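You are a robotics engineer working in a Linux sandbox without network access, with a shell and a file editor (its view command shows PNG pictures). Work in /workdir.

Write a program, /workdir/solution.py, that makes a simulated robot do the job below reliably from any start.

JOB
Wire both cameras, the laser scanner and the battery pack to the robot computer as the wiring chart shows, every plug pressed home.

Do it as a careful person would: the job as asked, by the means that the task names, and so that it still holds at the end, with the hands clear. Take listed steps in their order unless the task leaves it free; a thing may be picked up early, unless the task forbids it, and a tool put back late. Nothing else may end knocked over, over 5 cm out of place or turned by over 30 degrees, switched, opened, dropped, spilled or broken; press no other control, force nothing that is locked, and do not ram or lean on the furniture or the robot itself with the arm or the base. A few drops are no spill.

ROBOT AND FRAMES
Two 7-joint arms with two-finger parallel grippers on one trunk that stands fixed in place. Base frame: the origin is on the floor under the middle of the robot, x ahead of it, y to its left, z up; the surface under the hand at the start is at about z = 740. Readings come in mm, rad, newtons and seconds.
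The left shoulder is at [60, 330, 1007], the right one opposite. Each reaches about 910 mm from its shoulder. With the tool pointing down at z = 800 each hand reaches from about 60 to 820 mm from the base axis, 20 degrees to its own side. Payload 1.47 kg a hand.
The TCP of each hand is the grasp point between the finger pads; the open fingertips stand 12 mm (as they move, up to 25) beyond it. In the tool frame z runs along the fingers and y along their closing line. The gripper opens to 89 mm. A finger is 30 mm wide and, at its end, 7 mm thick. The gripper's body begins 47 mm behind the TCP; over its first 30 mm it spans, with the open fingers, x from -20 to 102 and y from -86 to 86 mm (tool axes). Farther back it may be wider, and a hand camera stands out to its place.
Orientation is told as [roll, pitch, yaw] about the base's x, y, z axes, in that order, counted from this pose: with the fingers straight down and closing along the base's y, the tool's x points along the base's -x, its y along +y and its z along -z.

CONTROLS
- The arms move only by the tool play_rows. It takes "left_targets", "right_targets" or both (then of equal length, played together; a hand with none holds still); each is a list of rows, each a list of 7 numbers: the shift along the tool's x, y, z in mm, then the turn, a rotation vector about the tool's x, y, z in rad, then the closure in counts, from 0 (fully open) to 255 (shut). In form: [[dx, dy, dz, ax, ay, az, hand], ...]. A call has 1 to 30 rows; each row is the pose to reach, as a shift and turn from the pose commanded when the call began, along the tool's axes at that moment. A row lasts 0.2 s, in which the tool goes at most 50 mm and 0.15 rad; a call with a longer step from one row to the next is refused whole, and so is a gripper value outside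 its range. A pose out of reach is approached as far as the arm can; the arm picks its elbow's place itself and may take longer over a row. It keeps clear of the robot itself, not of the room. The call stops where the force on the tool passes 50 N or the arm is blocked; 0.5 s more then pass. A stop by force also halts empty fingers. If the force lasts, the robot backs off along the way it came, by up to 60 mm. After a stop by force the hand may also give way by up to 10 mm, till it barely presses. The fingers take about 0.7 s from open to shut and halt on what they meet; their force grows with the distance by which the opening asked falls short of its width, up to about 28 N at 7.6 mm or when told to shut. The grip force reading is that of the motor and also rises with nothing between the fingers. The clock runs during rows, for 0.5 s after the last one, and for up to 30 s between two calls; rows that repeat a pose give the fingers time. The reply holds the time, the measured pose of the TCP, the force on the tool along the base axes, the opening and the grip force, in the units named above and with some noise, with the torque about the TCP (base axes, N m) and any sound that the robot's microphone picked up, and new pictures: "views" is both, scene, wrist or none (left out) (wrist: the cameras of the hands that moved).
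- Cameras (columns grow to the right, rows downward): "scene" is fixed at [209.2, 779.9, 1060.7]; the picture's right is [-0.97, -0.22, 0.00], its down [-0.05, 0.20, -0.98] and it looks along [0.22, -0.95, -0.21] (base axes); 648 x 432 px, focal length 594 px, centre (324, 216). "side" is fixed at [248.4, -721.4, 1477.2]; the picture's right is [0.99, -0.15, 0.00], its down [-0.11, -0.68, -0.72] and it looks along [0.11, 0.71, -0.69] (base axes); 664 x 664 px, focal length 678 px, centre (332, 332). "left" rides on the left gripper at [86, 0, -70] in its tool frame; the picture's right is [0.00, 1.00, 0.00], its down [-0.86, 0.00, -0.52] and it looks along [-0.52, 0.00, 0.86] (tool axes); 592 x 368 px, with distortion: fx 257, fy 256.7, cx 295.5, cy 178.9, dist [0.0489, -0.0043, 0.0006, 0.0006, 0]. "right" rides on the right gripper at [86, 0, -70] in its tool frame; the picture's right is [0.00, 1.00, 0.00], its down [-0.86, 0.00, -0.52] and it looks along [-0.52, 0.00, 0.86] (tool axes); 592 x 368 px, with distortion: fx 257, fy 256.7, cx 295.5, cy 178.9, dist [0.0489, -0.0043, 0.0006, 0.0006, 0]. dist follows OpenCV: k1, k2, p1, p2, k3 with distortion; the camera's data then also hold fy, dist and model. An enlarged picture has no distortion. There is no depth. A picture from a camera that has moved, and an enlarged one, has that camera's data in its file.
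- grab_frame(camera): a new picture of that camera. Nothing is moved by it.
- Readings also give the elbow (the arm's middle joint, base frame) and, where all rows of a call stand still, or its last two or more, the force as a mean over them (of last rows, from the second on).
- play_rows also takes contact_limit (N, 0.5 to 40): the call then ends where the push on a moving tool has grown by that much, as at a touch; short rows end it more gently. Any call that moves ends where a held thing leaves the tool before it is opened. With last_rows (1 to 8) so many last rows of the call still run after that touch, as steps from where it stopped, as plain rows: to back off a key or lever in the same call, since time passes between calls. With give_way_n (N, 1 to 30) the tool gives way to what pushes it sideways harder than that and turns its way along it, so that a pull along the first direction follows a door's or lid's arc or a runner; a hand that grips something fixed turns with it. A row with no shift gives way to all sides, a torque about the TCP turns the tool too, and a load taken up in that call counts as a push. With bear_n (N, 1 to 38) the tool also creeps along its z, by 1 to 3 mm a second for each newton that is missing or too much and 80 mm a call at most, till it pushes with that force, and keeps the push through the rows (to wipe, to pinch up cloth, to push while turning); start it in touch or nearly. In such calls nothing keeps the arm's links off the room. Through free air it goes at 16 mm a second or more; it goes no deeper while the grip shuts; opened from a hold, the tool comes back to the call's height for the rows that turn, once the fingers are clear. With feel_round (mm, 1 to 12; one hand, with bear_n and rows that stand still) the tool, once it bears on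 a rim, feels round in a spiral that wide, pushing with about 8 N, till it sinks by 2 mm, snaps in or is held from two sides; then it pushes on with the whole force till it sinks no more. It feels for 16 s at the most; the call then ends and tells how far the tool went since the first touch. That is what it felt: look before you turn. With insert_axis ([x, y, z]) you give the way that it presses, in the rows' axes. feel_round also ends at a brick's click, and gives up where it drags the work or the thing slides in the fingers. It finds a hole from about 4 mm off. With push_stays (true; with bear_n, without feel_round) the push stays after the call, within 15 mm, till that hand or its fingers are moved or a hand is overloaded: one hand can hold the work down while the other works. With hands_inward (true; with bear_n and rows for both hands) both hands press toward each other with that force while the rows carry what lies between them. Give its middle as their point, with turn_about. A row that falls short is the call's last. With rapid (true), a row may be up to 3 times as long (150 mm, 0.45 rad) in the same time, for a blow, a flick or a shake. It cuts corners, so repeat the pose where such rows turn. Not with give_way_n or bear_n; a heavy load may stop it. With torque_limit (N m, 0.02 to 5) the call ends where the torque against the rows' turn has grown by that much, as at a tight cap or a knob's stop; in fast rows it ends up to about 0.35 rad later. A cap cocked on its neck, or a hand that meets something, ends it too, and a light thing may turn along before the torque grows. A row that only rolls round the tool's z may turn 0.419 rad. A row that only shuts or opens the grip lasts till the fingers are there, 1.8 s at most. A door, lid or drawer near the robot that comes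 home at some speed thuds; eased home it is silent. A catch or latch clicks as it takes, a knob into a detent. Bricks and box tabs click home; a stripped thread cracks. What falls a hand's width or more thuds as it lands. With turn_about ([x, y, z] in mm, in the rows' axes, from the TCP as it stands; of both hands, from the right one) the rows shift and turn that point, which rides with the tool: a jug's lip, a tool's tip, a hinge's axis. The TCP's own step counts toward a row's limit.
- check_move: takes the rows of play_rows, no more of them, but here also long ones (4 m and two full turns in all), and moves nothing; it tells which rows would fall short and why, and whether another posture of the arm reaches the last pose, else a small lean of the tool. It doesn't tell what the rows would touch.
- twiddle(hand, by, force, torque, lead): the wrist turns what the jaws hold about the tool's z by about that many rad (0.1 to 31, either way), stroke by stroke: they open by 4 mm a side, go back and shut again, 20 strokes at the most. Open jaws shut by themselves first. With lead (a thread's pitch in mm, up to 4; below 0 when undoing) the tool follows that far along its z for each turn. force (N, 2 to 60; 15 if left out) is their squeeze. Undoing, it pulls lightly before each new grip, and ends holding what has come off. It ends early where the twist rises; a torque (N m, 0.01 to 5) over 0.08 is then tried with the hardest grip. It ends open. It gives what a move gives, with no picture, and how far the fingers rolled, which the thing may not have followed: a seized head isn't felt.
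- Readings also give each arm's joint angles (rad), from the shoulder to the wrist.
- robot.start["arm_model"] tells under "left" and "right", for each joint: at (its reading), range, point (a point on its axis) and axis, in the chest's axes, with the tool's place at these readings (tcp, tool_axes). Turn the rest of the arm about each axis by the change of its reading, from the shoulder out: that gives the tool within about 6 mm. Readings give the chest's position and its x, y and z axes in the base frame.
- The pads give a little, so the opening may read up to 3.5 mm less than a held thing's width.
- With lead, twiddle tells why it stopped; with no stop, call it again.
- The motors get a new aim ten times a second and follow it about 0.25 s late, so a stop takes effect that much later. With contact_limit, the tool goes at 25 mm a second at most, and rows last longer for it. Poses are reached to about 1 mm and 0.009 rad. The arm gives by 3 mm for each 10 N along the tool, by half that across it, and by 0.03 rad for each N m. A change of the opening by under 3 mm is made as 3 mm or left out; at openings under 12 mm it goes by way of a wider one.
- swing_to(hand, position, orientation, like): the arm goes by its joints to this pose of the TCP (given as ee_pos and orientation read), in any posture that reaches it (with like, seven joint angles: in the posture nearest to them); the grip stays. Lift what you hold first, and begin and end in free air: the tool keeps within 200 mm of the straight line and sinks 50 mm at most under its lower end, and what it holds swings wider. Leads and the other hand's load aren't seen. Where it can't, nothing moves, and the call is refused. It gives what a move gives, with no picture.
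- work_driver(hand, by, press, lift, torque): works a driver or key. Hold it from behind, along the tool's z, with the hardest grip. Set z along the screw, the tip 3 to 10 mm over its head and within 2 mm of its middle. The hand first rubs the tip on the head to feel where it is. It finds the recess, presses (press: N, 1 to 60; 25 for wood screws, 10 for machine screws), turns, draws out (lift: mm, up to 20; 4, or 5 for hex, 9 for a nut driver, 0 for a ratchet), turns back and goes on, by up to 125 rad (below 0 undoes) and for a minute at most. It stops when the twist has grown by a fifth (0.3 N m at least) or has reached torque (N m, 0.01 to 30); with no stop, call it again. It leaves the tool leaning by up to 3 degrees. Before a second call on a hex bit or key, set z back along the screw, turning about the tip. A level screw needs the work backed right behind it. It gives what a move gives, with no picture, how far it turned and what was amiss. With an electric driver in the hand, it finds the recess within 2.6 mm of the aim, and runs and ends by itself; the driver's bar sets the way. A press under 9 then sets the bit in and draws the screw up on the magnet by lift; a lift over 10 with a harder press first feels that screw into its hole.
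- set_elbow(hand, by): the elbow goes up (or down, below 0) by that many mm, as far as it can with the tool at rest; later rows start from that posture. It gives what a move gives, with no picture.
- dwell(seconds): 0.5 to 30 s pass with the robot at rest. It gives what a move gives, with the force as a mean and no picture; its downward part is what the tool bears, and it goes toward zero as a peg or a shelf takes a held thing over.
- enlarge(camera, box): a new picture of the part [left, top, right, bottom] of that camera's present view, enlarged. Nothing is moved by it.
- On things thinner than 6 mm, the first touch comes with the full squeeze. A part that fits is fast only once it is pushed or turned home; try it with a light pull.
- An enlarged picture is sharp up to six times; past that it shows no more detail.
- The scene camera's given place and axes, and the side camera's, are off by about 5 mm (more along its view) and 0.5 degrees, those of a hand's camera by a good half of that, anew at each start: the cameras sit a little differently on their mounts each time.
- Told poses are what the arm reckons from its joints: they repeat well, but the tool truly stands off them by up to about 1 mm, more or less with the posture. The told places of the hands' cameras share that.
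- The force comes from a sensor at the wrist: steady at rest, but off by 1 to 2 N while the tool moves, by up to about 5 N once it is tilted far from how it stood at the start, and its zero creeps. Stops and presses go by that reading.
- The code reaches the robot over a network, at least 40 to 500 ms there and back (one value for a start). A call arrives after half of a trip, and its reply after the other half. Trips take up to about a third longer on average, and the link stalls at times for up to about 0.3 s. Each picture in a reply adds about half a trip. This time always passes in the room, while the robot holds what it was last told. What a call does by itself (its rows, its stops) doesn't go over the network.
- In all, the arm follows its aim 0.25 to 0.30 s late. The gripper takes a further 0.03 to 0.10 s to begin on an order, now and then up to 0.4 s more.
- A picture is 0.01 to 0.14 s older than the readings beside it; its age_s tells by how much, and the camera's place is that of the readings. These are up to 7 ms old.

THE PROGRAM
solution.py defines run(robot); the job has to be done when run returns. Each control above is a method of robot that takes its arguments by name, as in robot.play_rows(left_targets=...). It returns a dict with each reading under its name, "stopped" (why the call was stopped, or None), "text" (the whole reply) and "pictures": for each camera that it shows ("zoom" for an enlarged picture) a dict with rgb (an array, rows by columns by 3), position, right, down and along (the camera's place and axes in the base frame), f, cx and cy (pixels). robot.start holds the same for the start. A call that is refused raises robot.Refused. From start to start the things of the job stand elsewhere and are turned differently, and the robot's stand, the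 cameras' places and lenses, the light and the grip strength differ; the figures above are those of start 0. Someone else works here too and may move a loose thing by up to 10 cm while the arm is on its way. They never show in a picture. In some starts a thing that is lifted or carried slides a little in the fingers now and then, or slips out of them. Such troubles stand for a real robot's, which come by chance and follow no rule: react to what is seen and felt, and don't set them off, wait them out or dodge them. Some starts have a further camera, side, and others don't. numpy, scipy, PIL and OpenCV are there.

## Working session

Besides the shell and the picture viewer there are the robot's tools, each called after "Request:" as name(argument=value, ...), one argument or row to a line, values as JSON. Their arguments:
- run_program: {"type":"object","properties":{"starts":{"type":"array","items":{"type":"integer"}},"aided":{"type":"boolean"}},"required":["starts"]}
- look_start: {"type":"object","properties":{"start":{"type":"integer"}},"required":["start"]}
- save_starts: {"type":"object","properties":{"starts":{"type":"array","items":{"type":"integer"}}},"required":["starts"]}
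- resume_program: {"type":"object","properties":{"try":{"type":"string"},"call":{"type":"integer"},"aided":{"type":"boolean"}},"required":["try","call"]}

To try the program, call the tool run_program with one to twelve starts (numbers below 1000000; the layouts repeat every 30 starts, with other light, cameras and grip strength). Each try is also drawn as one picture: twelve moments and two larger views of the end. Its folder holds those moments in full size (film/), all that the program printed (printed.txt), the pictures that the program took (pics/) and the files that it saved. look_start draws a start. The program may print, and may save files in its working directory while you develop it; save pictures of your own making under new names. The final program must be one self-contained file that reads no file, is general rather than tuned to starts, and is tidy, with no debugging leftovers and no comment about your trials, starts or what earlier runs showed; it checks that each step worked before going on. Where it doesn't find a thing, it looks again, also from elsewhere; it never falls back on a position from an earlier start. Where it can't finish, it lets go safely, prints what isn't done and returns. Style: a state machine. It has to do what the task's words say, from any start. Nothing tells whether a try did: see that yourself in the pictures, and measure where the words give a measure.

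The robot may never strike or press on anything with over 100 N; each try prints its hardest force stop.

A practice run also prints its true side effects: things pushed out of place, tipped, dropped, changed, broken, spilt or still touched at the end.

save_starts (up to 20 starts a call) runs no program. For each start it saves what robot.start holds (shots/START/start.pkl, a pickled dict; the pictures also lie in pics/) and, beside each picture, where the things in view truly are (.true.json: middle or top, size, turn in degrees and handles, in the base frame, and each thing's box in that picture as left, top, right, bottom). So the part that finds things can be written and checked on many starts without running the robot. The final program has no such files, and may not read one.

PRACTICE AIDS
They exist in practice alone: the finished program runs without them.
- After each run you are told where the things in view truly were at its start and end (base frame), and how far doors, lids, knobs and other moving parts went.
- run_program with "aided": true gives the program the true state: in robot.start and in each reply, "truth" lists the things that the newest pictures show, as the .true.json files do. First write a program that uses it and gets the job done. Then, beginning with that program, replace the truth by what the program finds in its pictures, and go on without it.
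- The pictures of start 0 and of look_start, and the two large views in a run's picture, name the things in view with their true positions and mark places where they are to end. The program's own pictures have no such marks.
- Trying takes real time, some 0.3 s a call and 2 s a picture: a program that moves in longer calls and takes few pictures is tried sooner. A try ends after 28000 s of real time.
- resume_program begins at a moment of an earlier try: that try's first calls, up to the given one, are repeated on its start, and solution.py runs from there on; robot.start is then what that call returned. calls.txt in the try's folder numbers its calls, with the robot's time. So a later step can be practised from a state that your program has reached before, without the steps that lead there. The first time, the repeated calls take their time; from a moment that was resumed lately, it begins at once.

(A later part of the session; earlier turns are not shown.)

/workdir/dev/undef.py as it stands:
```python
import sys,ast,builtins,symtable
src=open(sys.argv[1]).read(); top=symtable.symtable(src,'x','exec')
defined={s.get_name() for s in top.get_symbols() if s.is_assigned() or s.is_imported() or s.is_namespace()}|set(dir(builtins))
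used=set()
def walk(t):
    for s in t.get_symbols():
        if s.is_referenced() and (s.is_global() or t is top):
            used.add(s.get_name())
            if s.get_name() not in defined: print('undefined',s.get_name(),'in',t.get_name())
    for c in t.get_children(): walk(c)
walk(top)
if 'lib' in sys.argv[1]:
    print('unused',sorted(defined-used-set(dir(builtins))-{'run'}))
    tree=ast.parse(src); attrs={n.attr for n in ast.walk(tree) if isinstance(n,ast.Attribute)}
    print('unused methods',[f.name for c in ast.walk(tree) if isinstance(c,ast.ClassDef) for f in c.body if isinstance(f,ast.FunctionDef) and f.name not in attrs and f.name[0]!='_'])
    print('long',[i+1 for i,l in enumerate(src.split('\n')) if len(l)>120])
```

Request:
run_program(
  starts=[124,126,127,128,129,130,131,132,133,134,135,136],
)

```text
start 124: the program ran to its end; ended at 682 s after 483 calls; force stops 0; side effects: none; picture: runs/038_start124/film.png
truly, at the start (base frame, mm): green lead middle [512.0, 75.0, 743.0]; green plug middle [490.0, 241.0, 746.0], turned 8.0 degrees; green plug middle [533.0, -91.0, 746.0], turned 8.0 degrees; red lead middle [550.0, 123.0, 743.0]; red plug middle [548.0, 269.0, 746.0], turned 0.0 degrees; red plug middle [550.0, -23.0, 746.0], turned 0.0 degrees; orange lead middle [431.0, 81.0, 743.0]; orange plug middle [425.0, 266.0, 745.0], turned 2.0 degrees; orange plug middle [436.0, -105.0, 745.0], turned 2.0 degrees; purple lead middle [383.0, 16.0, 743.0]; purple plug middle [378.0, 222.0, 745.0], turned 1.0 degrees; purple plug middle [388.0, -189.0, 745.0], turned 1.0 degrees; drive unit middle [438.0, -282.0, 771.0], turned -90.0 degrees; drive unit middle [438.0, -368.0, 771.0], turned -90.0 degrees; battery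 middle [545.0, -280.0, 751.0], turned -86.0 degrees
truly, at the end (base frame, mm): green lead middle [637.0, 133.0, 878.0]; green plug middle [610.0, 200.0, 791.0], turned 91.0 degrees; green plug middle [625.0, 55.0, 801.0], turned -90.0 degrees; red lead middle [622.0, -31.0, 876.0]; red plug middle [614.0, -56.0, 796.0], turned 92.0 degrees; red plug middle [625.0, 18.0, 802.0], turned -93.0 degrees; orange lead middle [650.0, 179.0, 889.0]; orange plug middle [638.0, 277.0, 803.0], turned 91.0 degrees; orange plug middle [625.0, 90.0, 803.0], turned -91.0 degrees; purple lead middle [620.0, 3.0, 838.0]; purple plug middle [625.0, 126.0, 803.0], turned 91.0 degrees; purple plug middle [639.0, -133.0, 802.0], turned -90.0 degrees; drive unit middle [438.0, -282.0, 771.0], turned -90.0 degrees; battery middle [545.0, -280.0, 751.0], turned -86.0 degrees; drive unit middle [438.0, -368.0, 771.0], turned -90.0 degrees; motor board middle [545.0, -360.0, 751.0], turned -93.0 degrees
align: the green plug is not seen in the hand
All eight plugs are home.

start 126: the program ran to its end; ended at 539 s after 442 calls; force stops 0; side effects: none; picture: runs/038_start126/film.png
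truly, at the start (base frame, mm): green lead middle [394.0, 6.0, 743.0]; green plug middle [356.0, 169.0, 746.0], turned 14.0 degrees; green plug middle [399.0, -157.0, 746.0], turned -10.0 degrees; red lead middle [402.0, 122.0, 745.0]; red plug middle [430.0, 257.0, 746.0], turned 4.0 degrees; red plug middle [313.0, 13.0, 747.0], turned -51.0 degrees; orange lead middle [339.0, 52.0, 743.0]; orange plug middle [338.0, 238.0, 745.0], turned 0.0 degrees; orange plug middle [340.0, -133.0, 745.0], turned 0.0 degrees; purple lead middle [302.0, -8.0, 743.0]; purple plug middle [299.0, 198.0, 745.0], turned 1.0 degrees; purple plug middle [309.0, -213.0, 745.0], turned 1.0 degrees; drive unit middle [338.0, -282.0, 771.0], turned -90.0 degrees; battery middle [445.0, -280.0, 751.0], turned -86.0 degrees; drive unit middle [338.0, -368.0, 771.0], turned -90.0 degrees; motor board middle [445.0, -360.0, 751.0], turned -93.0 degrees
truly, at the end (base frame, mm): green lead middle [538.0, 131.0, 876.0]; green plug middle [511.0, 200.0, 791.0], turned 91.0 degrees; green plug middle [525.0, 54.0, 801.0], turned -91.0 degrees; red lead middle [519.0, -31.0, 878.0]; red plug middle [525.0, 18.0, 802.0], turned 94.0 degrees; red plug middle [514.0, -56.0, 796.0], turned -178.0 degrees; orange lead middle [545.0, 194.0, 888.0]; orange plug middle [539.0, 277.0, 802.0], turned 89.0 degrees; orange plug middle [525.0, 90.0, 803.0], turned -88.0 degrees; purple lead middle [541.0, 1.0, 890.0]; purple plug middle [525.0, 126.0, 803.0], turned 91.0 degrees; purple plug middle [539.0, -133.0, 803.0], turned -90.0 degrees; drive unit middle [338.0, -282.0, 771.0], turned -90.0 degrees; battery middle [445.0, -280.0, 751.0], turned -86.0 degrees; drive unit middle [338.0, -368.0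, 771.0], turned -90.0 degrees; motor board middle [445.0, -360.0, 751.0], turned -93.0 degrees
All eight plugs are home.

start 127: the program ran to its end; ended at 551 s after 453 calls; force stops 0; side effects: none; picture: runs/038_start127/film.png
truly, at the start (base frame, mm): green lead middle [505.0, -46.0, 743.0]; green plug middle [481.0, 120.0, 746.0], turned 8.0 degrees; green plug middle [528.0, -212.0, 746.0], turned 8.0 degrees; red lead middle [536.0, 103.0, 743.0]; red plug middle [525.0, 248.0, 746.0], turned 4.0 degrees; red plug middle [547.0, -43.0, 746.0], turned 4.0 degrees; orange lead middle [442.0, -62.0, 743.0]; orange plug middle [427.0, 123.0, 745.0], turned 4.0 degrees; orange plug middle [455.0, -247.0, 745.0], turned 4.0 degrees; purple lead middle [385.0, -18.0, 743.0]; purple plug middle [395.0, 187.0, 745.0], turned -3.0 degrees; purple plug middle [375.0, -223.0, 745.0], turned -3.0 degrees; drive unit middle [438.0, -332.0, 771.0], turned -90.0 degrees; battery middle [545.0, -330.0, 751.0], turned -86.0 degrees; drive unit middle [438.0, -418.0, 771.0], turned -90.0 degrees; motor board middle [545.0, -410.0, 751.0], turned -93.0 degrees
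truly, at the end (base frame, mm): green lead middle [638.0, 81.0, 877.0]; green plug middle [611.0, 150.0, 791.0], turned 91.0 degrees; green plug middle [625.0, 4.0, 801.0], turned -90.0 degrees; red lead middle [630.0, -78.0, 876.0]; red plug middle [615.0, -106.0, 796.0], turned 88.0 degrees; red plug middle [625.0, -32.0, 802.0], turned -86.0 degrees; orange lead middle [622.0, 135.0, 829.0]; orange plug middle [639.0, 227.0, 803.0], turned 89.0 degrees; orange plug middle [625.0, 40.0, 803.0], turned -89.0 degrees; purple lead middle [651.0, -49.0, 885.0]; purple plug middle [625.0, 76.0, 803.0], turned 92.0 degrees; purple plug middle [639.0, -183.0, 803.0], turned -90.0 degrees; drive unit middle [438.0, -332.0, 771.0], turned -90.0 degrees; battery middle [545.0, -330.0, 751.0], turned -86.0 degrees; drive unit middle [438.0, -418.0, 771.0], turned -90.0 degrees; motor board middle [545.0, -410.0, 751.0], turned -93.0 degrees
All eight plugs are home.

start 128: the program ran to its end; ended at 620 s after 474 calls; force stops 0; side effects: none; picture: runs/038_start128/film.png
truly, at the start (base frame, mm): green lead middle [389.0, 187.0, 743.0]; green plug middle [404.0, 353.0, 746.0], turned -5.0 degrees; green plug middle [373.0, 20.0, 746.0], turned -5.0 degrees; red lead middle [428.0, 65.0, 743.0]; red plug middle [422.0, 211.0, 746.0], turned 2.0 degrees; red plug middle [432.0, -80.0, 746.0], turned 2.0 degrees; orange lead middle [329.0, 148.0, 743.0]; orange plug middle [334.0, 333.0, 745.0], turned -2.0 degrees; orange plug middle [323.0, -38.0, 745.0], turned -2.0 degrees; purple lead middle [276.0, 59.0, 743.0]; purple plug middle [269.0, 265.0, 745.0], turned 2.0 degrees; purple plug middle [282.0, -146.0, 745.0], turned 2.0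 degrees; wiring chart middle [744.0, 25.0, 873.0], turned -93.0 degrees; battery middle [445.0, -230.0, 751.0], turned -86.0 degrees; drive unit middle [337.0, -232.0, 771.0], turned -90.0 degrees
truly, at the end (base frame, mm): green lead middle [559.0, 178.0, 857.0]; green plug middle [511.0, 250.0, 791.0], turned 90.0 degrees; green plug middle [525.0, 104.0, 800.0], turned -90.0 degrees; red lead middle [525.0, 41.0, 878.0]; red plug middle [525.0, 68.0, 802.0], turned 179.0 degrees; red plug middle [515.0, -6.0, 796.0], turned -86.0 degrees; orange lead middle [528.0, 204.0, 831.0]; orange plug middle [525.0, 140.0, 803.0], turned 92.0 degrees; orange plug middle [539.0, 327.0, 802.0], turned -90.0 degrees; purple lead middle [530.0, 55.0, 859.0]; purple plug middle [525.0, 176.0, 803.0], turned 90.0 degrees; purple plug middle [539.0, -83.0, 803.0], turned -88.0 degrees; drive unit middle [337.0, -232.0, 771.0], turned -90.0 degrees; battery middle [445.0, -230.0, 751.0], turned -86.0 degrees; drive unit middle [337.0, -318.0, 771.0], turned -90.0 degrees; motor board middle [445.0, -310.0, 751.0], turned -93.0 degrees
All eight plugs are home.

start 129: the program ran to its end; ended at 649 s after 485 calls; force stops 0; side effects: none; picture: runs/038_start129/film.png
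truly, at the start (base frame, mm): green lead middle [349.0, 56.0, 743.0]; green plug middle [346.0, 224.0, 746.0], turned -2.0 degrees; green plug middle [354.0, -111.0, 746.0], turned 0.0 degrees; red lead middle [394.0, 79.0, 743.0]; red plug middle [389.0, 225.0, 746.0], turned 1.0 degrees; red plug middle [397.0, -67.0, 746.0], turned 2.0 degrees; orange lead middle [298.0, -3.0, 743.0]; orange plug middle [300.0, 183.0, 745.0], turned 0.0 degrees; orange plug middle [294.0, -188.0, 745.0], turned 2.0 degrees; purple lead middle [286.0, -57.0, 744.0]; purple plug middle [255.0, 144.0, 745.0], turned 0.0 degrees; purple plug middle [326.0, -257.0, 745.0], turned 7.0 degrees; battery middle [395.0, -330.0, 751.0], turned -86.0 degrees; drive unit middle [288.0, -332.0, 771.0], turned -90.0 degrees; top deck middle [505.0, -370.0, 748.0], turned -88.0 degrees; motor board middle [395.0, -410.0, 751.0], turned -93.0 degrees
truly, at the end (base frame, mm): green lead middle [486.0, 81.0, 879.0]; green plug middle [461.0, 150.0, 791.0], turned 90.0 degrees; green plug middle [475.0, 4.0, 801.0], turned -90.0 degrees; red lead middle [479.0, -81.0, 875.0]; red plug middle [465.0, -106.0, 796.0], turned 133.0 degrees; red plug middle [475.0, -32.0, 802.0], turned -120.0 degrees; orange lead middle [490.0, 148.0, 887.0]; orange plug middle [489.0, 227.0, 803.0], turned 92.0 degrees; orange plug middle [475.0, 40.0, 803.0], turned -90.0 degrees; purple lead middle [468.0, -83.0, 819.0]; purple plug middle [475.0, 76.0, 802.0], turned 88.0 degrees; purple plug middle [489.0, -183.0, 803.0], turned -91.0 degrees; drive unit middle [288.0, -332.0, 771.0], turned -90.0 degrees; battery middle [395.0, -330.0, 751.0], turned -86.0 degrees; drive unit middle [288.0, -418.0, 771.0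], turned -90.0 degrees; motor board middle [395.0, -410.0, 751.0], turned -93.0 degrees
All eight plugs are home.

start 130: the program ran to its end; ended at 589 s after 382 calls; force stops 0; side effects: none; picture: runs/038_start130/film.png
truly, at the start (base frame, mm): green lead middle [468.0, -15.0, 743.0]; green plug middle [465.0, 152.0, 746.0], turned 1.0 degrees; green plug middle [471.0, -182.0, 746.0], turned 1.0 degrees; red lead middle [546.0, -40.0, 743.0]; red plug middle [552.0, 106.0, 746.0], turned -3.0 degrees; red plug middle [539.0, -186.0, 746.0], turned -3.0 degrees; orange lead middle [432.0, -76.0, 743.0]; orange plug middle [427.0, 109.0, 745.0], turned 1.0 degrees; orange plug middle [437.0, -261.0, 745.0], turned 1.0 degrees; purple lead middle [375.0, -77.0, 743.0]; purple plug middle [361.0, 128.0, 745.0], turned 4.0 degrees; purple plug middle [388.0, -282.0, 745.0], turned 4.0 degrees; drive unit middle [438.0, -382.0, 771.0], turned -90.0 degrees; battery middle [545.0, -380.0, 751.0], turned -86.0 degrees; drive unit middle [438.0, -468.0, 771.0], turned -90.0 degrees; motor board middle [545.0, -460.0, 751.0], turned -93.0 degrees
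truly, at the end (base frame, mm): green lead middle [640.0, 34.0, 876.0]; green plug middle [611.0, 100.0, 791.0], turned 89.0 degrees; green plug middle [625.0, -46.0, 801.0], turned -91.0 degrees; red lead middle [631.0, -134.0, 872.0]; red plug middle [615.0, -156.0, 796.0], turned 86.0 degrees; red plug middle [625.0, -82.0, 802.0], turned -122.0 degrees; orange lead middle [643.0, 97.0, 888.0]; orange plug middle [639.0, 177.0, 802.0], turned 88.0 degrees; orange plug middle [625.0, -10.0, 803.0], turned -91.0 degrees; purple lead middle [659.0, -97.0, 877.0]; purple plug middle [625.0, 26.0, 803.0], turned 91.0 degrees; purple plug middle [638.0, -233.0, 803.0], turned -91.0 degrees; drive unit middle [438.0, -382.0, 771.0], turned -90.0 degrees; battery middle [545.0, -380.0, 751.0], turned -86.0 degrees; drive unit middle [438.0, -468.0, 771.0], turned -90.0 degrees; motor board middle [545.0, -460.0, 751.0], turned -93.0 degrees
All eight plugs are home.

start 131: the program ran to its end; ended at 502 s after 405 calls; force stops 0; side effects: none; picture: runs/038_start131/film.png
truly, at the start (base frame, mm): green lead middle [420.0, 117.0, 743.0]; green plug middle [406.0, 283.0, 746.0], turned 4.0 degrees; green plug middle [444.0, -49.0, 746.0], turned 10.0 degrees; red lead middle [482.0, -25.0, 743.0]; red plug middle [482.0, 120.0, 746.0], turned 0.0 degrees; red plug middle [480.0, -171.0, 746.0], turned 0.0 degrees; orange lead middle [408.0, 19.0, 743.0]; orange plug middle [393.0, 203.0, 745.0], turned 4.0 degrees; orange plug middle [423.0, -167.0, 745.0], turned 5.0 degrees; purple lead middle [336.0, 53.0, 743.0]; purple plug middle [350.0, 258.0, 745.0], turned -4.0 degrees; purple plug middle [323.0, -152.0, 745.0], turned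 -4.0 degrees; drive unit middle [387.0, -282.0, 771.0], turned -90.0 degrees; battery middle [495.0, -280.0, 751.0], turned -86.0 degrees; drive unit middle [387.0, -368.0, 771.0], turned -90.0 degrees; motor board middle [495.0, -360.0, 751.0], turned -93.0 degrees
truly, at the end (base frame, mm): green lead middle [584.0, 132.0, 879.0]; green plug middle [561.0, 200.0, 791.0], turned 88.0 degrees; green plug middle [575.0, 54.0, 801.0], turned -90.0 degrees; red lead middle [581.0, -11.0, 877.0]; red plug middle [575.0, 18.0, 802.0], turned 151.0 degrees; red plug middle [565.0, -56.0, 796.0], turned -119.0 degrees; orange lead middle [589.0, 194.0, 889.0]; orange plug middle [589.0, 277.0, 802.0], turned 92.0 degrees; orange plug middle [575.0, 90.0, 803.0], turned -89.0 degrees; purple lead middle [590.0, 0.0, 890.0]; purple plug middle [575.0, 126.0, 803.0], turned 90.0 degrees; purple plug middle [589.0, -133.0, 803.0], turned -90.0 degrees; drive unit middle [387.0, -282.0, 771.0], turned -90.0 degrees; battery middle [495.0, -280.0, 751.0], turned -86.0 degrees; drive unit middle [387.0, -368.0, 771.0], turned -90.0 degrees; motor board middle [495.0, -360.0, 751.0], turned -93.0 degrees
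carry: the left arm finds no way
All eight plugs are home.

start 132: the program ran to its end; ended at 522 s after 472 calls; force stops 0; side effects: none; picture: runs/038_start132/film.png
truly, at the start (base frame, mm): green lead middle [336.0, 105.0, 743.0]; green plug middle [369.0, 268.0, 746.0], turned -14.0 degrees; green plug middle [311.0, -61.0, 746.0], turned -7.0 degrees; red lead middle [371.0, 55.0, 743.0]; red plug middle [367.0, 201.0, 746.0], turned 1.0 degrees; red plug middle [374.0, -90.0, 746.0], turned 1.0 degrees; orange lead middle [311.0, 168.0, 744.0]; orange plug middle [374.0, 342.0, 745.0], turned -17.0 degrees; orange plug middle [214.0, 13.0, 745.0], turned -44.0 degrees; purple lead middle [280.0, 110.0, 743.0]; purple plug middle [294.0, 315.0, 745.0], turned -4.0 degrees; purple plug middle [266.0, -95.0, 745.0], turned -8.0 degrees; drive unit middle [288.0, -232.0, 771.0], turned -90.0 degrees; battery middle [395.0, -230.0, 751.0], turned -86.0 degrees; wiring chart middle [709.0, 111.0, 873.0], turned -93.0 degrees; top deck middle [505.0, -270.0, 748.0], turned -88.0 degrees
truly, at the end (base frame, mm): green lead middle [506.0, 178.0, 859.0]; green plug middle [460.0, 250.0, 791.0], turned 90.0 degrees; green plug middle [475.0, 104.0, 801.0], turned -88.0 degrees; red lead middle [475.0, 40.0, 879.0]; red plug middle [475.0, 68.0, 802.0], turned 148.0 degrees; red plug middle [465.0, -6.0, 796.0], turned -92.0 degrees; orange lead middle [478.0, 204.0, 834.0]; orange plug middle [475.0, 140.0, 803.0], turned 89.0 degrees; orange plug middle [489.0, 327.0, 803.0], turned -90.0 degrees; purple lead middle [472.0, 46.0, 838.0]; purple plug middle [475.0, 176.0, 802.0], turned 88.0 degrees; purple plug middle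 [489.0, -83.0, 802.0], turned -91.0 degrees; drive unit middle [288.0, -232.0, 771.0], turned -90.0 degrees; battery middle [395.0, -230.0, 751.0], turned -86.0 degrees; drive unit middle [288.0, -318.0, 771.0], turned -90.0 degrees; motor board middle [395.0, -310.0, 751.0], turned -93.0 degrees
All eight plugs are home.

start 133: the program ran to its end; ended at 542 s after 420 calls; force stops 0; side effects: none; picture: runs/038_start133/film.png
truly, at the start (base frame, mm): green lead middle [388.0, -31.0, 743.0]; green plug middle [399.0, 136.0, 746.0], turned -4.0 degrees; green plug middle [376.0, -198.0, 746.0], turned -4.0 degrees; red lead middle [447.0, -4.0, 743.0]; red plug middle [458.0, 142.0, 746.0], turned -5.0 degrees; red plug middle [435.0, -149.0, 746.0], turned -5.0 degrees; orange lead middle [331.0, -82.0, 743.0]; orange plug middle [361.0, 96.0, 745.0], turned 4.0 degrees; orange plug middle [274.0, -257.0, 745.0], turned -14.0 degrees; purple lead middle [317.0, 34.0, 744.0]; purple plug middle [273.0, 233.0, 745.0], turned 9.0 degrees; purple plug middle [345.0, -167.0, 745.0], turned -3.0 degrees; drive unit middle [338.0, -332.0, 771.0], turned -90.0 degrees; battery middle [445.0, -330.0, 751.0], turned -86.0 degrees; top deck middle [555.0, -370.0, 748.0], turned -88.0 degrees; motor board middle [445.0, -410.0, 751.0], turned -93.0 degrees
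truly, at the end (base frame, mm): green lead middle [535.0, 68.0, 877.0]; green plug middle [511.0, 150.0, 791.0], turned 90.0 degrees; green plug middle [525.0, 4.0, 801.0], turned -90.0 degrees; red lead middle [530.0, -82.0, 873.0]; red plug middle [515.0, -106.0, 796.0], turned 82.0 degrees; red plug middle [525.0, -32.0, 802.0], turned -121.0 degrees; orange lead middle [543.0, 130.0, 891.0]; orange plug middle [539.0, 227.0, 803.0], turned 90.0 degrees; orange plug middle [526.0, 40.0, 803.0], turned -89.0 degrees; purple lead middle [546.0, -60.0, 887.0]; purple plug middle [525.0, 76.0, 803.0], turned 91.0 degrees; purple plug middle [539.0, -183.0, 803.0], turned -89.0 degrees; drive unit middle [338.0, -332.0, 771.0], turned -90.0 degrees; battery middle [445.0, -330.0, 751.0], turned -86.0 degrees; drive unit middle [338.0, -418.0, 771.0], turned -90.0 degrees; motor board middle [445.0, -410.0, 751.0], turned -93.0 degrees
All eight plugs are home.

start 134: the program ran to its end; ended at 538 s after 411 calls; force stops 0; side effects: none; picture: runs/038_start134/film.png
truly, at the start (base frame, mm): green lead middle [444.0, 121.0, 743.0]; green plug middle [460.0, 288.0, 746.0], turned -5.0 degrees; green plug middle [428.0, -46.0, 746.0], turned -5.0 degrees; red lead middle [486.0, 18.0, 743.0]; red plug middle [465.0, 163.0, 746.0], turned 8.0 degrees; red plug middle [505.0, -126.0, 746.0], turned 8.0 degrees; orange lead middle [389.0, 141.0, 743.0]; orange plug middle [401.0, 326.0, 745.0], turned -4.0 degrees; orange plug middle [377.0, -44.0, 745.0], turned -4.0 degrees; purple lead middle [348.0, 66.0, 743.0]; purple plug middle [329.0, 271.0, 745.0], turned 5.0 degrees; purple plug middle [367.0, -138.0, 745.0], turned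 5.0 degrees; drive unit middle [388.0, -232.0, 771.0], turned -90.0 degrees; battery middle [495.0, -230.0, 751.0], turned -86.0 degrees; drive unit middle [388.0, -318.0, 771.0], turned -90.0 degrees; motor board middle [495.0, -310.0, 751.0], turned -93.0 degrees
truly, at the end (base frame, mm): green lead middle [581.0, 181.0, 880.0]; green plug middle [560.0, 250.0, 791.0], turned 89.0 degrees; green plug middle [575.0, 104.0, 801.0], turned -92.0 degrees; red lead middle [574.0, 40.0, 879.0]; red plug middle [575.0, 68.0, 802.0], turned 95.0 degrees; red plug middle [565.0, -6.0, 796.0], turned -91.0 degrees; orange lead middle [588.0, 227.0, 891.0]; orange plug middle [588.0, 327.0, 803.0], turned 89.0 degrees; orange plug middle [574.0, 140.0, 803.0], turned -90.0 degrees; purple lead middle [587.0, 53.0, 890.0]; purple plug middle [575.0, 176.0, 803.0], turned 91.0 degrees; purple plug middle [589.0, -83.0, 803.0], turned -90.0 degrees; drive unit middle [388.0, -232.0, 771.0], turned -90.0 degrees; battery middle [495.0, -230.0, 751.0], turned -86.0 degrees; drive unit middle [388.0, -318.0, 771.0], turned -90.0 degrees; motor board middle [495.0, -310.0, 751.0], turned -93.0 degrees
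carry: the right arm finds no way
All eight plugs are home.

start 135: the program ran to its end; ended at 470 s after 380 calls; force stops 0; side effects: none; picture: runs/038_start135/film.png
truly, at the start (base frame, mm): green lead middle [329.0, -126.0, 745.0]; green plug middle [386.0, 30.0, 746.0], turned -24.0 degrees; green plug middle [320.0, -290.0, 746.0], turned 12.0 degrees; red lead middle [427.0, -145.0, 743.0]; red plug middle [429.0, 1.0, 746.0], turned -1.0 degrees; red plug middle [424.0, -291.0, 746.0], turned -1.0 degrees; orange lead middle [346.0, -45.0, 743.0]; orange plug middle [348.0, 140.0, 745.0], turned -9.0 degrees; orange plug middle [358.0, -230.0, 745.0], turned 1.0 degrees; purple lead middle [293.0, -139.0, 743.0]; purple plug middle [308.0, 66.0, 745.0], turned -4.0 degrees; purple plug middle [278.0, -344.0, 745.0], turned -4.0 degrees; drive unit middle [338.0, -432.0, 771.0], turned -90.0 degrees; battery middle [445.0, -430.0, 751.0], turned -86.0 degrees; drive unit middle [338.0, -518.0, 771.0], turned -90.0 degrees; motor board middle [445.0, -510.0, 751.0], turned -93.0 degrees
truly, at the end (base frame, mm): green lead middle [538.0, -33.0, 873.0]; green plug middle [511.0, 51.0, 791.0], turned 90.0 degrees; green plug middle [525.0, -96.0, 801.0], turned -91.0 degrees; red lead middle [526.0, -176.0, 879.0]; red plug middle [525.0, -132.0, 802.0], turned 88.0 degrees; red plug middle [515.0, -206.0, 796.0], turned -117.0 degrees; orange lead middle [548.0, 29.0, 890.0]; orange plug middle [539.0, 127.0, 803.0], turned 90.0 degrees; orange plug middle [525.0, -60.0, 803.0], turned -92.0 degrees; purple lead middle [546.0, -151.0, 887.0]; purple plug middle [525.0, -24.0, 803.0], turned 91.0 degrees; purple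 plug middle [539.0, -283.0, 803.0], turned -91.0 degrees; drive unit middle [338.0, -432.0, 771.0], turned -90.0 degrees; battery middle [445.0, -430.0, 751.0], turned -86.0 degrees; drive unit middle [338.0, -518.0, 771.0], turned -90.0 degrees; motor board middle [445.0, -510.0, 751.0], turned -93.0 degrees
All eight plugs are home.

start 136: the program ran to its end; ended at 453 s after 389 calls; force stops 0; side effects: none; picture: runs/038_start136/film.png
truly, at the start (base frame, mm): green lead middle [409.0, 87.0, 743.0]; green plug middle [387.0, 253.0, 746.0], turned 7.0 degrees; green plug middle [430.0, -79.0, 746.0], turned 7.0 degrees; red lead middle [489.0, 36.0, 743.0]; red plug middle [505.0, 181.0, 746.0], turned -7.0 degrees; red plug middle [472.0, -109.0, 746.0], turned -7.0 degrees; orange lead middle [414.0, -68.0, 743.0]; orange plug middle [380.0, 115.0, 745.0], turned 10.0 degrees; orange plug middle [447.0, -250.0, 745.0], turned 10.0 degrees; purple lead middle [327.0, 26.0, 743.0]; purple plug middle [313.0, 231.0, 745.0], turned 4.0 degrees; purple plug middle [342.0, -179.0, 745.0], turned 4.0 degrees; drive unit middle [387.0, -332.0, 771.0], turned -90.0 degrees; battery middle [495.0, -330.0, 751.0], turned -86.0 degrees; wiring chart middle [790.0, 51.0, 873.0], turned -94.0 degrees; drive unit middle [387.0, -418.0, 771.0], turned -90.0 degrees
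truly, at the end (base frame, mm): green lead middle [579.0, 67.0, 878.0]; green plug middle [561.0, 150.0, 791.0], turned 89.0 degrees; green plug middle [575.0, 4.0, 801.0], turned -90.0 degrees; red lead middle [564.0, -73.0, 878.0]; red plug middle [565.0, -106.0, 796.0], turned 149.0 degrees; red plug middle [575.0, -33.0, 802.0], turned -89.0 degrees; orange lead middle [584.0, 143.0, 891.0]; orange plug middle [589.0, 227.0, 803.0], turned 91.0 degrees; orange plug middle [575.0, 40.0, 803.0], turned -91.0 degrees; purple lead middle [588.0, -62.0, 887.0]; purple plug middle [575.0, 76.0, 803.0], turned 89.0 degrees; purple plug middle [589.0, -183.0, 803.0], turned -92.0 degrees; drive unit middle [387.0, -332.0, 771.0], turned -90.0 degrees; battery middle [495.0, -330.0, 751.0], turned -86.0 degrees; drive unit middle [387.0, -418.0, 771.0], turned -90.0 degrees; motor board middle [495.0, -410.0, 751.0], turned -93.0 degrees
All eight plugs are home.
```

```bash
cd /workdir; cat src/a_head.py src/d_hand.py src/e_rig.py
```

```text
"""Wire the sensor rig: two cameras, the laser scanner and the battery pack to the computer.

The plugs lie on the bench and the sockets face up.  Each plug is therefore taken
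with a leaning hand, turned nose down, lined up with its socket in the hand
camera's picture and pressed home.  Lengths are in mm, angles in rad.
"""
import functools
import itertools
import re
from collections import Counter
from dataclasses import dataclass, replace

import cv2
import numpy as np
from scipy.optimize import least_squares
from scipy.spatial.transform import Rotation

cv2.setNumThreads(1)


# ---------------------------------------------------------------- the hand

HAND_CAMERA = Pose([86, 0, -70], turn([0, -0.543, 0]) @ turn([0, 0, np.pi / 2]))
FINGER_WIDTH, FINGER_END = 30.0, 24.6
SHOW_GAP = 36.0
SHOWN_CORNERS = np.array([[15, 25.05, 23.2], [15, -25.05, 23.2]])  # of the fingers, at that opening


def looking(place, target, down):
    """The tool's pose that puts its camera at a place, aimed at a target."""
    along = unit(np.asarray(target, float) - place)
    right = unit(np.cross(down, along))
    return Pose(place, np.stack([right, np.cross(along, right), along], 1)) * HAND_CAMERA.inverse()


def lowest_corner(tool):
    """The lower end of the fingers' front edge, midway between the two."""
    return min(tool.apply([[x * FINGER_WIDTH / 2, 0, FINGER_END] for x in (-1, 1)]), key=lambda corner: corner[2])


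def box_skin(low, high, step):
    """Points on the faces of a box."""
    sides = [np.linspace(a, b, int(np.ceil((b - a) / step)) + 1) for a, b in zip(low, high)]
    points = np.stack(np.meshgrid(*sides), -1).reshape(-1, 3)
    return points[((points == low) | (points == high)).any(1)]


def finger_boxes(gap):
    """The corners of the two fingers' ends."""
    return [np.array(list(itertools.product((-15, 15), (side * gap / 2, side * (gap / 2 + 7)), (-12, FINGER_END))))
            for side in (1, -1)]


BODY_SKIN = np.vstack([box_skin((-33, -50, -170), (33, 50, -50), 14), box_skin((-60, -22, -124), (-37, 22, -87), 12),
                       box_skin((76, -14, -104), (112, 14, -70), 12)])  # the gripper's body and the camera


@functools.cache
def hand_skin(gap):
    """Points on the hand with its fingers so far open, and the room that each is to be left."""
    inner = gap / 2
    finger = [box_skin((-15, max(inner - 4, 0), -12), (15, inner + 7, FINGER_END), 5),
              box_skin((-10, inner + 7, -22), (10, inner + 16, 13), 7)]
    finger += [box_skin((-9, inner + y, z - 14), (9, inner + y + 10, z), 9)
               for y, z in ((12, -20), (22, -28), (32, -35), (42, -42))]
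    fingers = np.vstack(finger + [part * [1, -1, 1] for part in finger])
    return np.vstack([fingers, BODY_SKIN]), np.repeat([0.0, 6.0], [len(fingers), len(BODY_SKIN)])


# ---------------------------------------------------------------- the rig

BENCH = 740.0
WORK_MIDDLE = np.array([550.0, 0.0, 0.0])

# Half sizes (x, y) of the holes and how round their corners are.
HOLES = {"usb": (2.85, 6.6, 0.0), "net": (4.6, 6.35, 0.0), "barrel": (3.15, 3.15, 3.15)}
RIM = 0.8

# Each socket: its place from the middle of the computer's row of ports, its
# kind, and how light the top round it is (0 is the hole, 1 the rim).
SOCKETS = {
    "LEFT": ((14, 205, 788), "usb", 2.0),
    "LASER": ((-14, 128, 778), "net", 0.3),
    "CAM A": ((0, 54, 788), "usb", 0.1),
    "CAM B": ((0, 18, 788), "usb", 0.1),
    "NET": ((0, -18, 788), "net", 0.1),
    "12 V": ((0, -54, 788), "barrel", 0.1),
    "BATT": ((-10, -128, 782), "barrel", 0.4),
    "RIGHT": ((14, -205, 788), "usb", 2.0),
}


def socket_scores(view, name, place, reach, step, gloss=0.0):
    """How much the picture looks like that socket at each level offset from a place.

    Seen at a slant, the hole may shine; gloss is how light it is then.
    """
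    _, kind, top = SOCKETS[name]
    half_x, half_y, corner = HOLES[kind]
    xs, ys = (step * np.arange(-n, n + 1) for n in (int((half_x + 3) / step), int((half_y + 3) / step)))
    beyond = np.abs(level_grid(xs, ys, 0)[..., :2]) - [half_x - corner, half_y - corner]
    outside = np.linalg.norm(np.maximum(beyond, 0), axis=2) + np.minimum(beyond.max(2), 0) - corner
    rim, beyond_rim = (np.clip((outside - edge) / step + 0.5, 0, 1) for edge in (0, RIM))
    pattern = gloss + (1 - gloss) * rim + (top - 1) * beyond_rim
    to_mm = np.linalg.inv(view.project(place + np.eye(3)[:2]) - view.project(place))
    blur = np.minimum(np.hypot(1.1 * np.linalg.norm(to_mm, axis=0), 0.15), 3.0) / step
    pattern = cv2.GaussianBlur(pattern.astype(np.float32), (0, 0), sigmaX=blur[1], sigmaY=blur[0])

    n = int(reach / step)
    xs, ys = (step * np.arange(-n - len(v) // 2, n + len(v) // 2 + 1) for v in (xs, ys))
    pixels = view.project(level_grid(place[0] + xs, place[1] + ys, place[2]))
    patch = sample(view.rgb.mean(2).astype(np.float32), pixels)
    patch += np.random.default_rng(0).normal(0, 0.7, patch.shape).astype(np.float32)
    scores = cv2.matchTemplate(patch, pattern, cv2.TM_CCOEFF_NORMED)
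    unseen = cv2.matchTemplate(np.float32(~view.shows(pixels)), np.ones_like(pattern), cv2.TM_CCORR)
    return np.where(unseen < 0.5, scores, 0)


def peak(scores):
    """The best offset from the middle of a score map, in its steps, and the score."""
    i, j = np.unravel_index(scores.argmax(), scores.shape)
    at = np.array([i, j], float)
    if not (0 < i < scores.shape[0] - 1 and 0 < j < scores.shape[1] - 1):
        return at * 0, 0.0
    for axis, (a, b, c) in enumerate((scores[i - 1:i + 2, j], scores[i, j - 1:j + 2])):
        at[axis] += 0.5 * (a - c) / min(a - 2 * b + c, -1e-9)
    return at - (np.array(scores.shape) - 1) / 2, float(scores[i, j])


def spot_socket(view, name, place, reach):
    """The pixel of a socket that is expected near a place, or None."""
    if not view.shows(view.project(place), 5) or view.scale(place) < 0:
        return None
    step = float(np.clip(0.8 / view.scale(place), 0.15, 0.4))
    offset, score = peak(np.maximum(*(socket_scores(view, name, place, reach, step, gloss) for gloss in (0, 0.7))))
    return view.project(place + [*(offset * step), 0]) if score > 0.72 else None


def spot_fingertip(view, tool, corner):
    """The pixel of a finger's outer corner, given in the tool's frame, against the bench; or None."""
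    step, outward = 0.1, np.sign(corner[1])
    axes = np.array([[0, outward, 0], [0, 0, 1]])
    offsets = level_grid(*2 * [step * np.arange(-110, 111)], 0)[..., :2]
    rgb = sample(view.rgb.astype(np.float32), view.project(tool.apply(corner + offsets @ axes)))
    dark, bright = np.percentile(rgb.max(2), [3, 80])
    light = np.maximum(rgb.max(2), 3 * np.ptp(rgb, axis=2))
    patch = np.clip((light - dark) / (bright - dark + 1), 0.35, 0.7).astype(np.float32)
    patch += np.random.default_rng(0).normal(0, 0.01, patch.shape).astype(np.float32)
    pattern = np.clip(offsets[80:-80, 80:-80].max(2) / 0.3 + 0.5, 0, 1).astype(np.float32)
    offset, score = peak(cv2.matchTemplate(patch, pattern, cv2.TM_CCOEFF_NORMED))
    return view.project(tool.apply(corner + step * offset @ axes)) if score > 0.85 else None


def find_rig(views):
    """The rig's origin, from the pattern of all its sockets; None if that is not plain."""
    step, total = 0.7, 0
    for view in views:
        scores = 0
        for name, (place, _, _) in SOCKETS.items():
            likeness = np.maximum(socket_scores(view, name, WORK_MIDDLE + place, 230, step), 0)
            scores += cv2.dilate(likeness ** 3, np.ones((5, 5)))
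        total += cv2.dilate(scores, np.ones((21, 21)))
    offset, score = peak(cv2.GaussianBlur(total, (0, 0), 5))
    return WORK_MIDDLE + [*(offset * step), 0] if score > 4.5 else None


class Rig:
    """Where the rig stands and how the hand cameras sit, from all sockets and fingertips seen so far."""

    def __init__(self, origin):
        self.first = origin
        self.values = np.zeros(15)
        self.sightings = []

    @property
    def origin(self):
        return self.first + self.values[:3]

    def socket(self, name):
        return self.origin + SOCKETS[name][0]

    def mount_error(self, hand):
        values = self.values[3:].reshape(2, 6)[HANDS.index(hand)]
        return Pose(values[:3], turn(values[3:]))

    def learn_sockets(self, picture, hand, names, reach):
        """Take in those of the named sockets that the picture shows.

        Returns for each the place on its line of sight that is nearest to where it should be.
        """
        told, view = View(picture), View(picture, self.mount_error(hand))
        pixels = {name: spot_socket(view, name, self.socket(name), reach) for name in names}
        pixels = {name: pixel for name, pixel in pixels.items() if pixel is not None}
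        for name, pixel in pixels.items():
            doubt = np.hypot(0.25 / view.scale(self.socket(name)), 0.4)
            self.add(hand, told, pixel, self.first + SOCKETS[name][0], told.camera.R, doubt)
        self.adjust()
        view = View(picture, self.mount_error(hand))
        rays = {name: view.rays(pixel) for name, pixel in pixels.items()}
        return {name: view.camera.p + ray * ((self.socket(name) - view.camera.p) @ ray) for name, ray in rays.items()}

    def learn_fingers(self, picture, hand, tool, corners):
        """Take in the fingers' corners, given in the tool's frame; returns whether the picture shows them."""
        told, view = View(picture), View(picture, self.mount_error(hand))
        pixels = [spot_fingertip(view, tool, corner) for corner in corners]
        if any(pixel is None for pixel in pixels):
            return False
        for corner, pixel in zip(corners, pixels):
            self.add(hand, told, pixel, tool.apply(corner), np.zeros((3, 3)), 0.1)
        self.adjust()
        return True

    def add(self, hand, told, pixel, place, moves_with_rig, doubt):
        ray = told.rays(pixel) @ told.camera.R
        self.sightings.append((HANDS.index(hand), told.camera.inverse().apply(place), moves_with_rig, ray, doubt))

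    def adjust(self):
        if not self.sightings:
            return
        hands, places, axes, rays, doubts = (np.array(v) for v in zip(*self.sightings))
        spread = np.array([30, 30, 1.0] + 2 * [1.6, 1.6, 3.5, 0.004, 0.004, 0.004])

        def misses(values):
            mounts = values[3:].reshape(2, 6)[hands]
            seen = Rotation.from_rotvec(-mounts[:, 3:]).apply(places + values[:3] @ axes - mounts[:, :3])
            miss = np.cross(seen, rays) / doubts[:, None]
            miss /= (1 + axes.any((1, 2))[:, None] * (miss ** 2).sum(1, keepdims=True) / 6) ** 0.4
            return np.concatenate([miss.ravel(), values / spread])

        self.values = least_squares(misses, self.values, x_scale=spread, max_nfev=60).x
```

```bash
cd /workdir; cat src/c_arm.py; dev/show.sh 038 124 | grep -v '^ under\|^UPPER\|standing\|^ press 1 SNAP' | cut -c1-120 | sed -n 5,24p; grep -h "standing" runs/03[5-8]*/log.txt | grep -c None
```

```text
# ---------------------------------------------------------------- arms

WORST_STRAIN = 20.0


def short(value, wanted, span):
    """A cost for falling short of what is wanted."""
    return (np.clip(wanted - value, 0, None) / span) ** 2


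def cross_matrix(a):
    return np.array([[0, -a[2], a[1]], [a[2], 0, -a[0]], [-a[1], a[0], 0]])


class Arm:
    """Kinematics of one arm, for many postures (rows of q) at once."""

    def __init__(self, start, hand):
        model = start["arm_model"][hand]
        chest = Pose(start["chest position"], np.array(start["chest axes"]).T)
        self.side = SIDE[hand]
        self.zero = np.array(model["at"])
        self.low, self.high = np.array(model["range"]).T
        self.points = chest.apply(model["point"])
        self.axes = unit(np.array(model["axis"]) @ chest.R.T)
        self.tool = chest * Pose(model["tcp"], np.array(model["tool_axes"]).T)
        self.cross = [cross_matrix(a) for a in self.axes]
        rng = np.random.default_rng(0)
        self.seeds = rng.uniform([-0.4, 0.1, -0.9, 1.4, -2.0, -1.1, -2.9],
                                 [1.6, 0.9, 0.9, 2.6, 2.0, 1.7, 2.9], (40, 7))

    def forward(self, q):
        """Tool places, tool orientations, joint points and joint axes."""
        R, shift = np.tile(np.eye(3), (len(q), 1, 1)), np.zeros((len(q), 3))
        points, axes = [], []
        for i, K in enumerate(self.cross):
            points.append(R @ self.points[i] + shift)
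            axes.append(R @ self.axes[i])
            angle = (q[:, i] - self.zero[i])[:, None, None]
            R = R @ (np.eye(3) + np.sin(angle) * K + (1 - np.cos(angle)) * (K @ K))
            shift = points[-1] - R @ self.points[i]
        return R @ self.tool.p + shift, R @ self.tool.R, np.stack(points, 1), np.stack(axes, 1)

    @staticmethod
    def jacobian(p, points, axes):
        return np.concatenate([np.cross(axes, p[:, None] - points) / 300, axes], 2).transpose(0, 2, 1)

    def solve(self, p, R, seeds, rounds=24, shy=0.7):
        """Postures near the seeds that reach the poses, and which of them do.

        With shy at 0 the joints move as little as they can, as they do in play_rows.
        """
        q = np.array(seeds, float)
        for k in range(rounds + 1):
            at, now, points, axes = self.forward(q)
            error = np.concatenate([(p - at) / 300, turn_vector(R @ now.transpose(0, 2, 1))], 1)
            if k == rounds:
                return q, np.linalg.norm(error, axis=1) < 0.005
            J = self.jacobian(at, points, axes)
            spare = np.clip(self.low + 0.3 - q, 0, None) - np.clip(q - self.high + 0.3, 0, None)
            spare *= shy * (k < rounds - 4)
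            rest = error - np.einsum("nij,nj->ni", J, spare)
            gain = np.linalg.solve(J @ J.transpose(0, 2, 1) + 1e-3 * np.eye(6), rest[..., None])
            step = spare + (J.transpose(0, 2, 1) @ gain)[..., 0]
            step *= np.minimum(1, 0.5 / (np.abs(step).max(1, keepdims=True) + 1e-9))
            q = np.clip(q + step, self.low, self.high)

    def balls(self, q):
        """Balls that cover the arm: centres (posture, ball, 3) and radii."""
        p, R, points, _ = self.forward(q)
        shoulder, elbow, wrist, flange = (points[:, i] for i in (1, 3, 5, 6))
        head = flange - 90 * R[:, :, 2]
        chain = [(shoulder + s * (elbow - shoulder), 75) for s in (0, 0.33, 0.66, 1)]
        chain += [(elbow + s * (wrist - elbow), 70) for s in (0.25, 0.5, 0.75, 1)]
        chain += [(head, 55), (flange, 50), (p - 85 * R[:, :, 2], 60), (p - 15 * R[:, :, 2], 45),
                  (p + R @ HAND_CAMERA.p, 28)]
        return np.stack([c for c, _ in chain], 1), np.array([r for _, r in chain], float)

    def strain(self, q, ground, others, nimble=True):
        """How awkward each posture is; from about 10 on it is not to be used."""
        p, _, points, axes = self.forward(q)
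        centres, radii = self.balls(q)
        margin = np.minimum(q - self.low, self.high - q)
        cost = short(margin, 0.3, 0.085).sum(1)
        elbow = points[:, 3]
        cost += short(elbow[:, 2], 1190, 45) + short(self.side * elbow[:, 1], 170, 65)
        cost += short(-q[:, 3], -2.65, 0.09) + short(q[:, 3], 1.0, 0.22) + short(q[:, 5], -0.9, 0.15)
        if nimble:
            cost += short(np.linalg.svd(self.jacobian(p, points, axes), compute_uv=False)[:, -1], 0.28, 0.075)
        trunk = np.linalg.norm(centres[:, 6:, :2] - self.points[0, :2], axis=2) - radii[6:] - 60
        trunk = np.hypot(np.maximum(trunk, 0), np.clip(centres[:, 6:, 2] - self.points[0, 2] - 70, 0, None))
        cost += short(trunk.min(1), 40, 10)
        forearm = np.linalg.norm(centres[:, 5:8] - centres[:, -1:], axis=2).min(1) - 95
        cost += short(forearm, 30, 10)
        apart = np.linalg.norm(centres[:, :, None] - others[0], axis=3) - radii[:, None] - others[1]
        cost += short(apart.min((1, 2)), 60, 17)
        undersides = centres[:, 4:10, None] + radii[4:10, None, None] * np.array([[0, 0, -1], [0.8, 0, -0.6]])
        room = ground.headroom(undersides).min((1, 2))
        return cost + short(room, 30, 7) + short(room, 4, 0.6)

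    def postures(self, R, paths, ground, others, near):
        """Postures from which rows can lead the tool along a path.

        Each path is a row of places, passed with its orientation in R.  Returns, for
        every posture found, the number of its path, the joints at the path's first and
        last place, and the worst strain on the way.
        """
        seeds = np.vstack([near, self.seeds])
        which = np.repeat(np.arange(len(paths)), len(seeds))
        first, reached = self.solve(paths[which, 0], R[which], np.tile(seeds, (len(paths), 1)))
        cost = np.where(reached, self.strain(first, ground, others), np.inf)
        last = first
        for leg in range(1, paths.shape[1]):
            for share in (0.25, 0.5, 0.75, 1):
                which, first, last, cost = (v[cost < WORST_STRAIN] for v in (which, first, last, cost))
                if not len(which):
                    break
                place = (1 - share) * paths[which, leg - 1] + share * paths[which, leg]
                last, reached = self.solve(place, R[which], last, 2, 0)
                cost = np.where(reached, np.maximum(cost, self.strain(last, ground, others)), np.inf)
        return [v[cost < WORST_STRAIN] for v in (which, first, last, cost)]

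    def swings(self, start, goal):
        """Rows of postures to swing through: with the joints turning evenly, and near the straight line."""
        shares = np.linspace(0, 1, int(np.abs(goal - start).max() / 0.8) + 2)[:, None]
        even = start + shares * (goal - start)
        if len(even) == 2:
            return [even]
        p, R, _, _ = self.forward(even)
        straight = self.solve((p[0] + shares * (p[-1] - p[0]))[1:-1], R[1:-1], even[1:-1], 12)[0]
        return [even, np.vstack([start, straight, goal])]

 plug red p[-64.8 140.8 752.8] d[-42 80 -43] roll5 [0.86, 0.92] d008
#79 TASK red BATT left y141 plan4.9 grasp3.1 (1, 45)
 plug green p[-91.7 -161.1 746.2] d[13 -99 0] roll-0 [0.93, 0.98] d013
 plug green p[-135.1 166.9 747.3] d[-13 99 1] roll-0 [0.94, 0.95] d015
#119 TASK green NET left y-161 plan4.5 grasp1.1 (1, 35)
 press 1 press at [0.1 -1.1 2.4] 2.6@2 3.9@3 5.3@5 7.4@6 8.3@10 8.3@12 8.9@15 9.2@17 9.4@21 9.8@22 end [-0.7 0.2] [-0.7 
 press 1 press at [-1. 0.1 -9.6] 9.5@11 9.5@15 9.6@17 9.9@21 10.0@22 10.2@26 end [-1.9 -0.2] [-1.8 3.]
 press 1 push_home at [-2.8 -0.2 -9.3] 9.3@11 9.3@15 9.3@17 9.4@20 9.6@24 9.9@27 end [-4. 0.3] [-0.1 3.1]
 PUSH_HOME True
 plug green p[-116.4 176.6 749.5] d[-83 53 -18] roll-0 [0.69, 0.97] d023
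#188 TASK green LASER left y177 plan6.1 grasp3.2 (1, 55)
 fail d027 [[0.28]] 
!! align: the green plug is not seen in the hand
#212 DONE lay_down
 plug green p[-167.9 -19.6 746.5] d[-78 -62 0] roll-1 [0.94, 0.96] d028
#222 TASK green LASER left y-20 plan4.9 grasp1.2 (1, 55)
 plug orange p[-188.5 -177.1 745.] d[3 -100 1] roll1 [0.68, 0.51] d033
 plug orange p[-199. 193.6 746.] d[-3 100 2] roll-1 [0.94, 0.96] d035
#266 TASK orange LEFT left y194 plan8.9 grasp1.6 (-1, 62)
 plug orange p[-114.8 -36.3 748.2] d[-70 -69 -21] roll1 [0.94, 0.93] d040
21
```

```bash
cd /workdir && cat dev/build.sh && ./dev/build.sh solution.py && python dev/undef.py solution.py; wc solution.py; grep -n "open(\|imwrite\|pickle\|print(" solution.py | head -40
```

```text
#!/bin/bash
# usage: build.sh out extra...
cd /workdir; out=$1; shift; cat src/[a-y]_*.py "$@" > $out
  2061  12760 101273 solution.py
1458:                print(f"{state.__name__}: {hitch}")
1467:        print("Not done: no plug is home in " + ", ".join(missing) if missing else "All eight plugs are home.")
```

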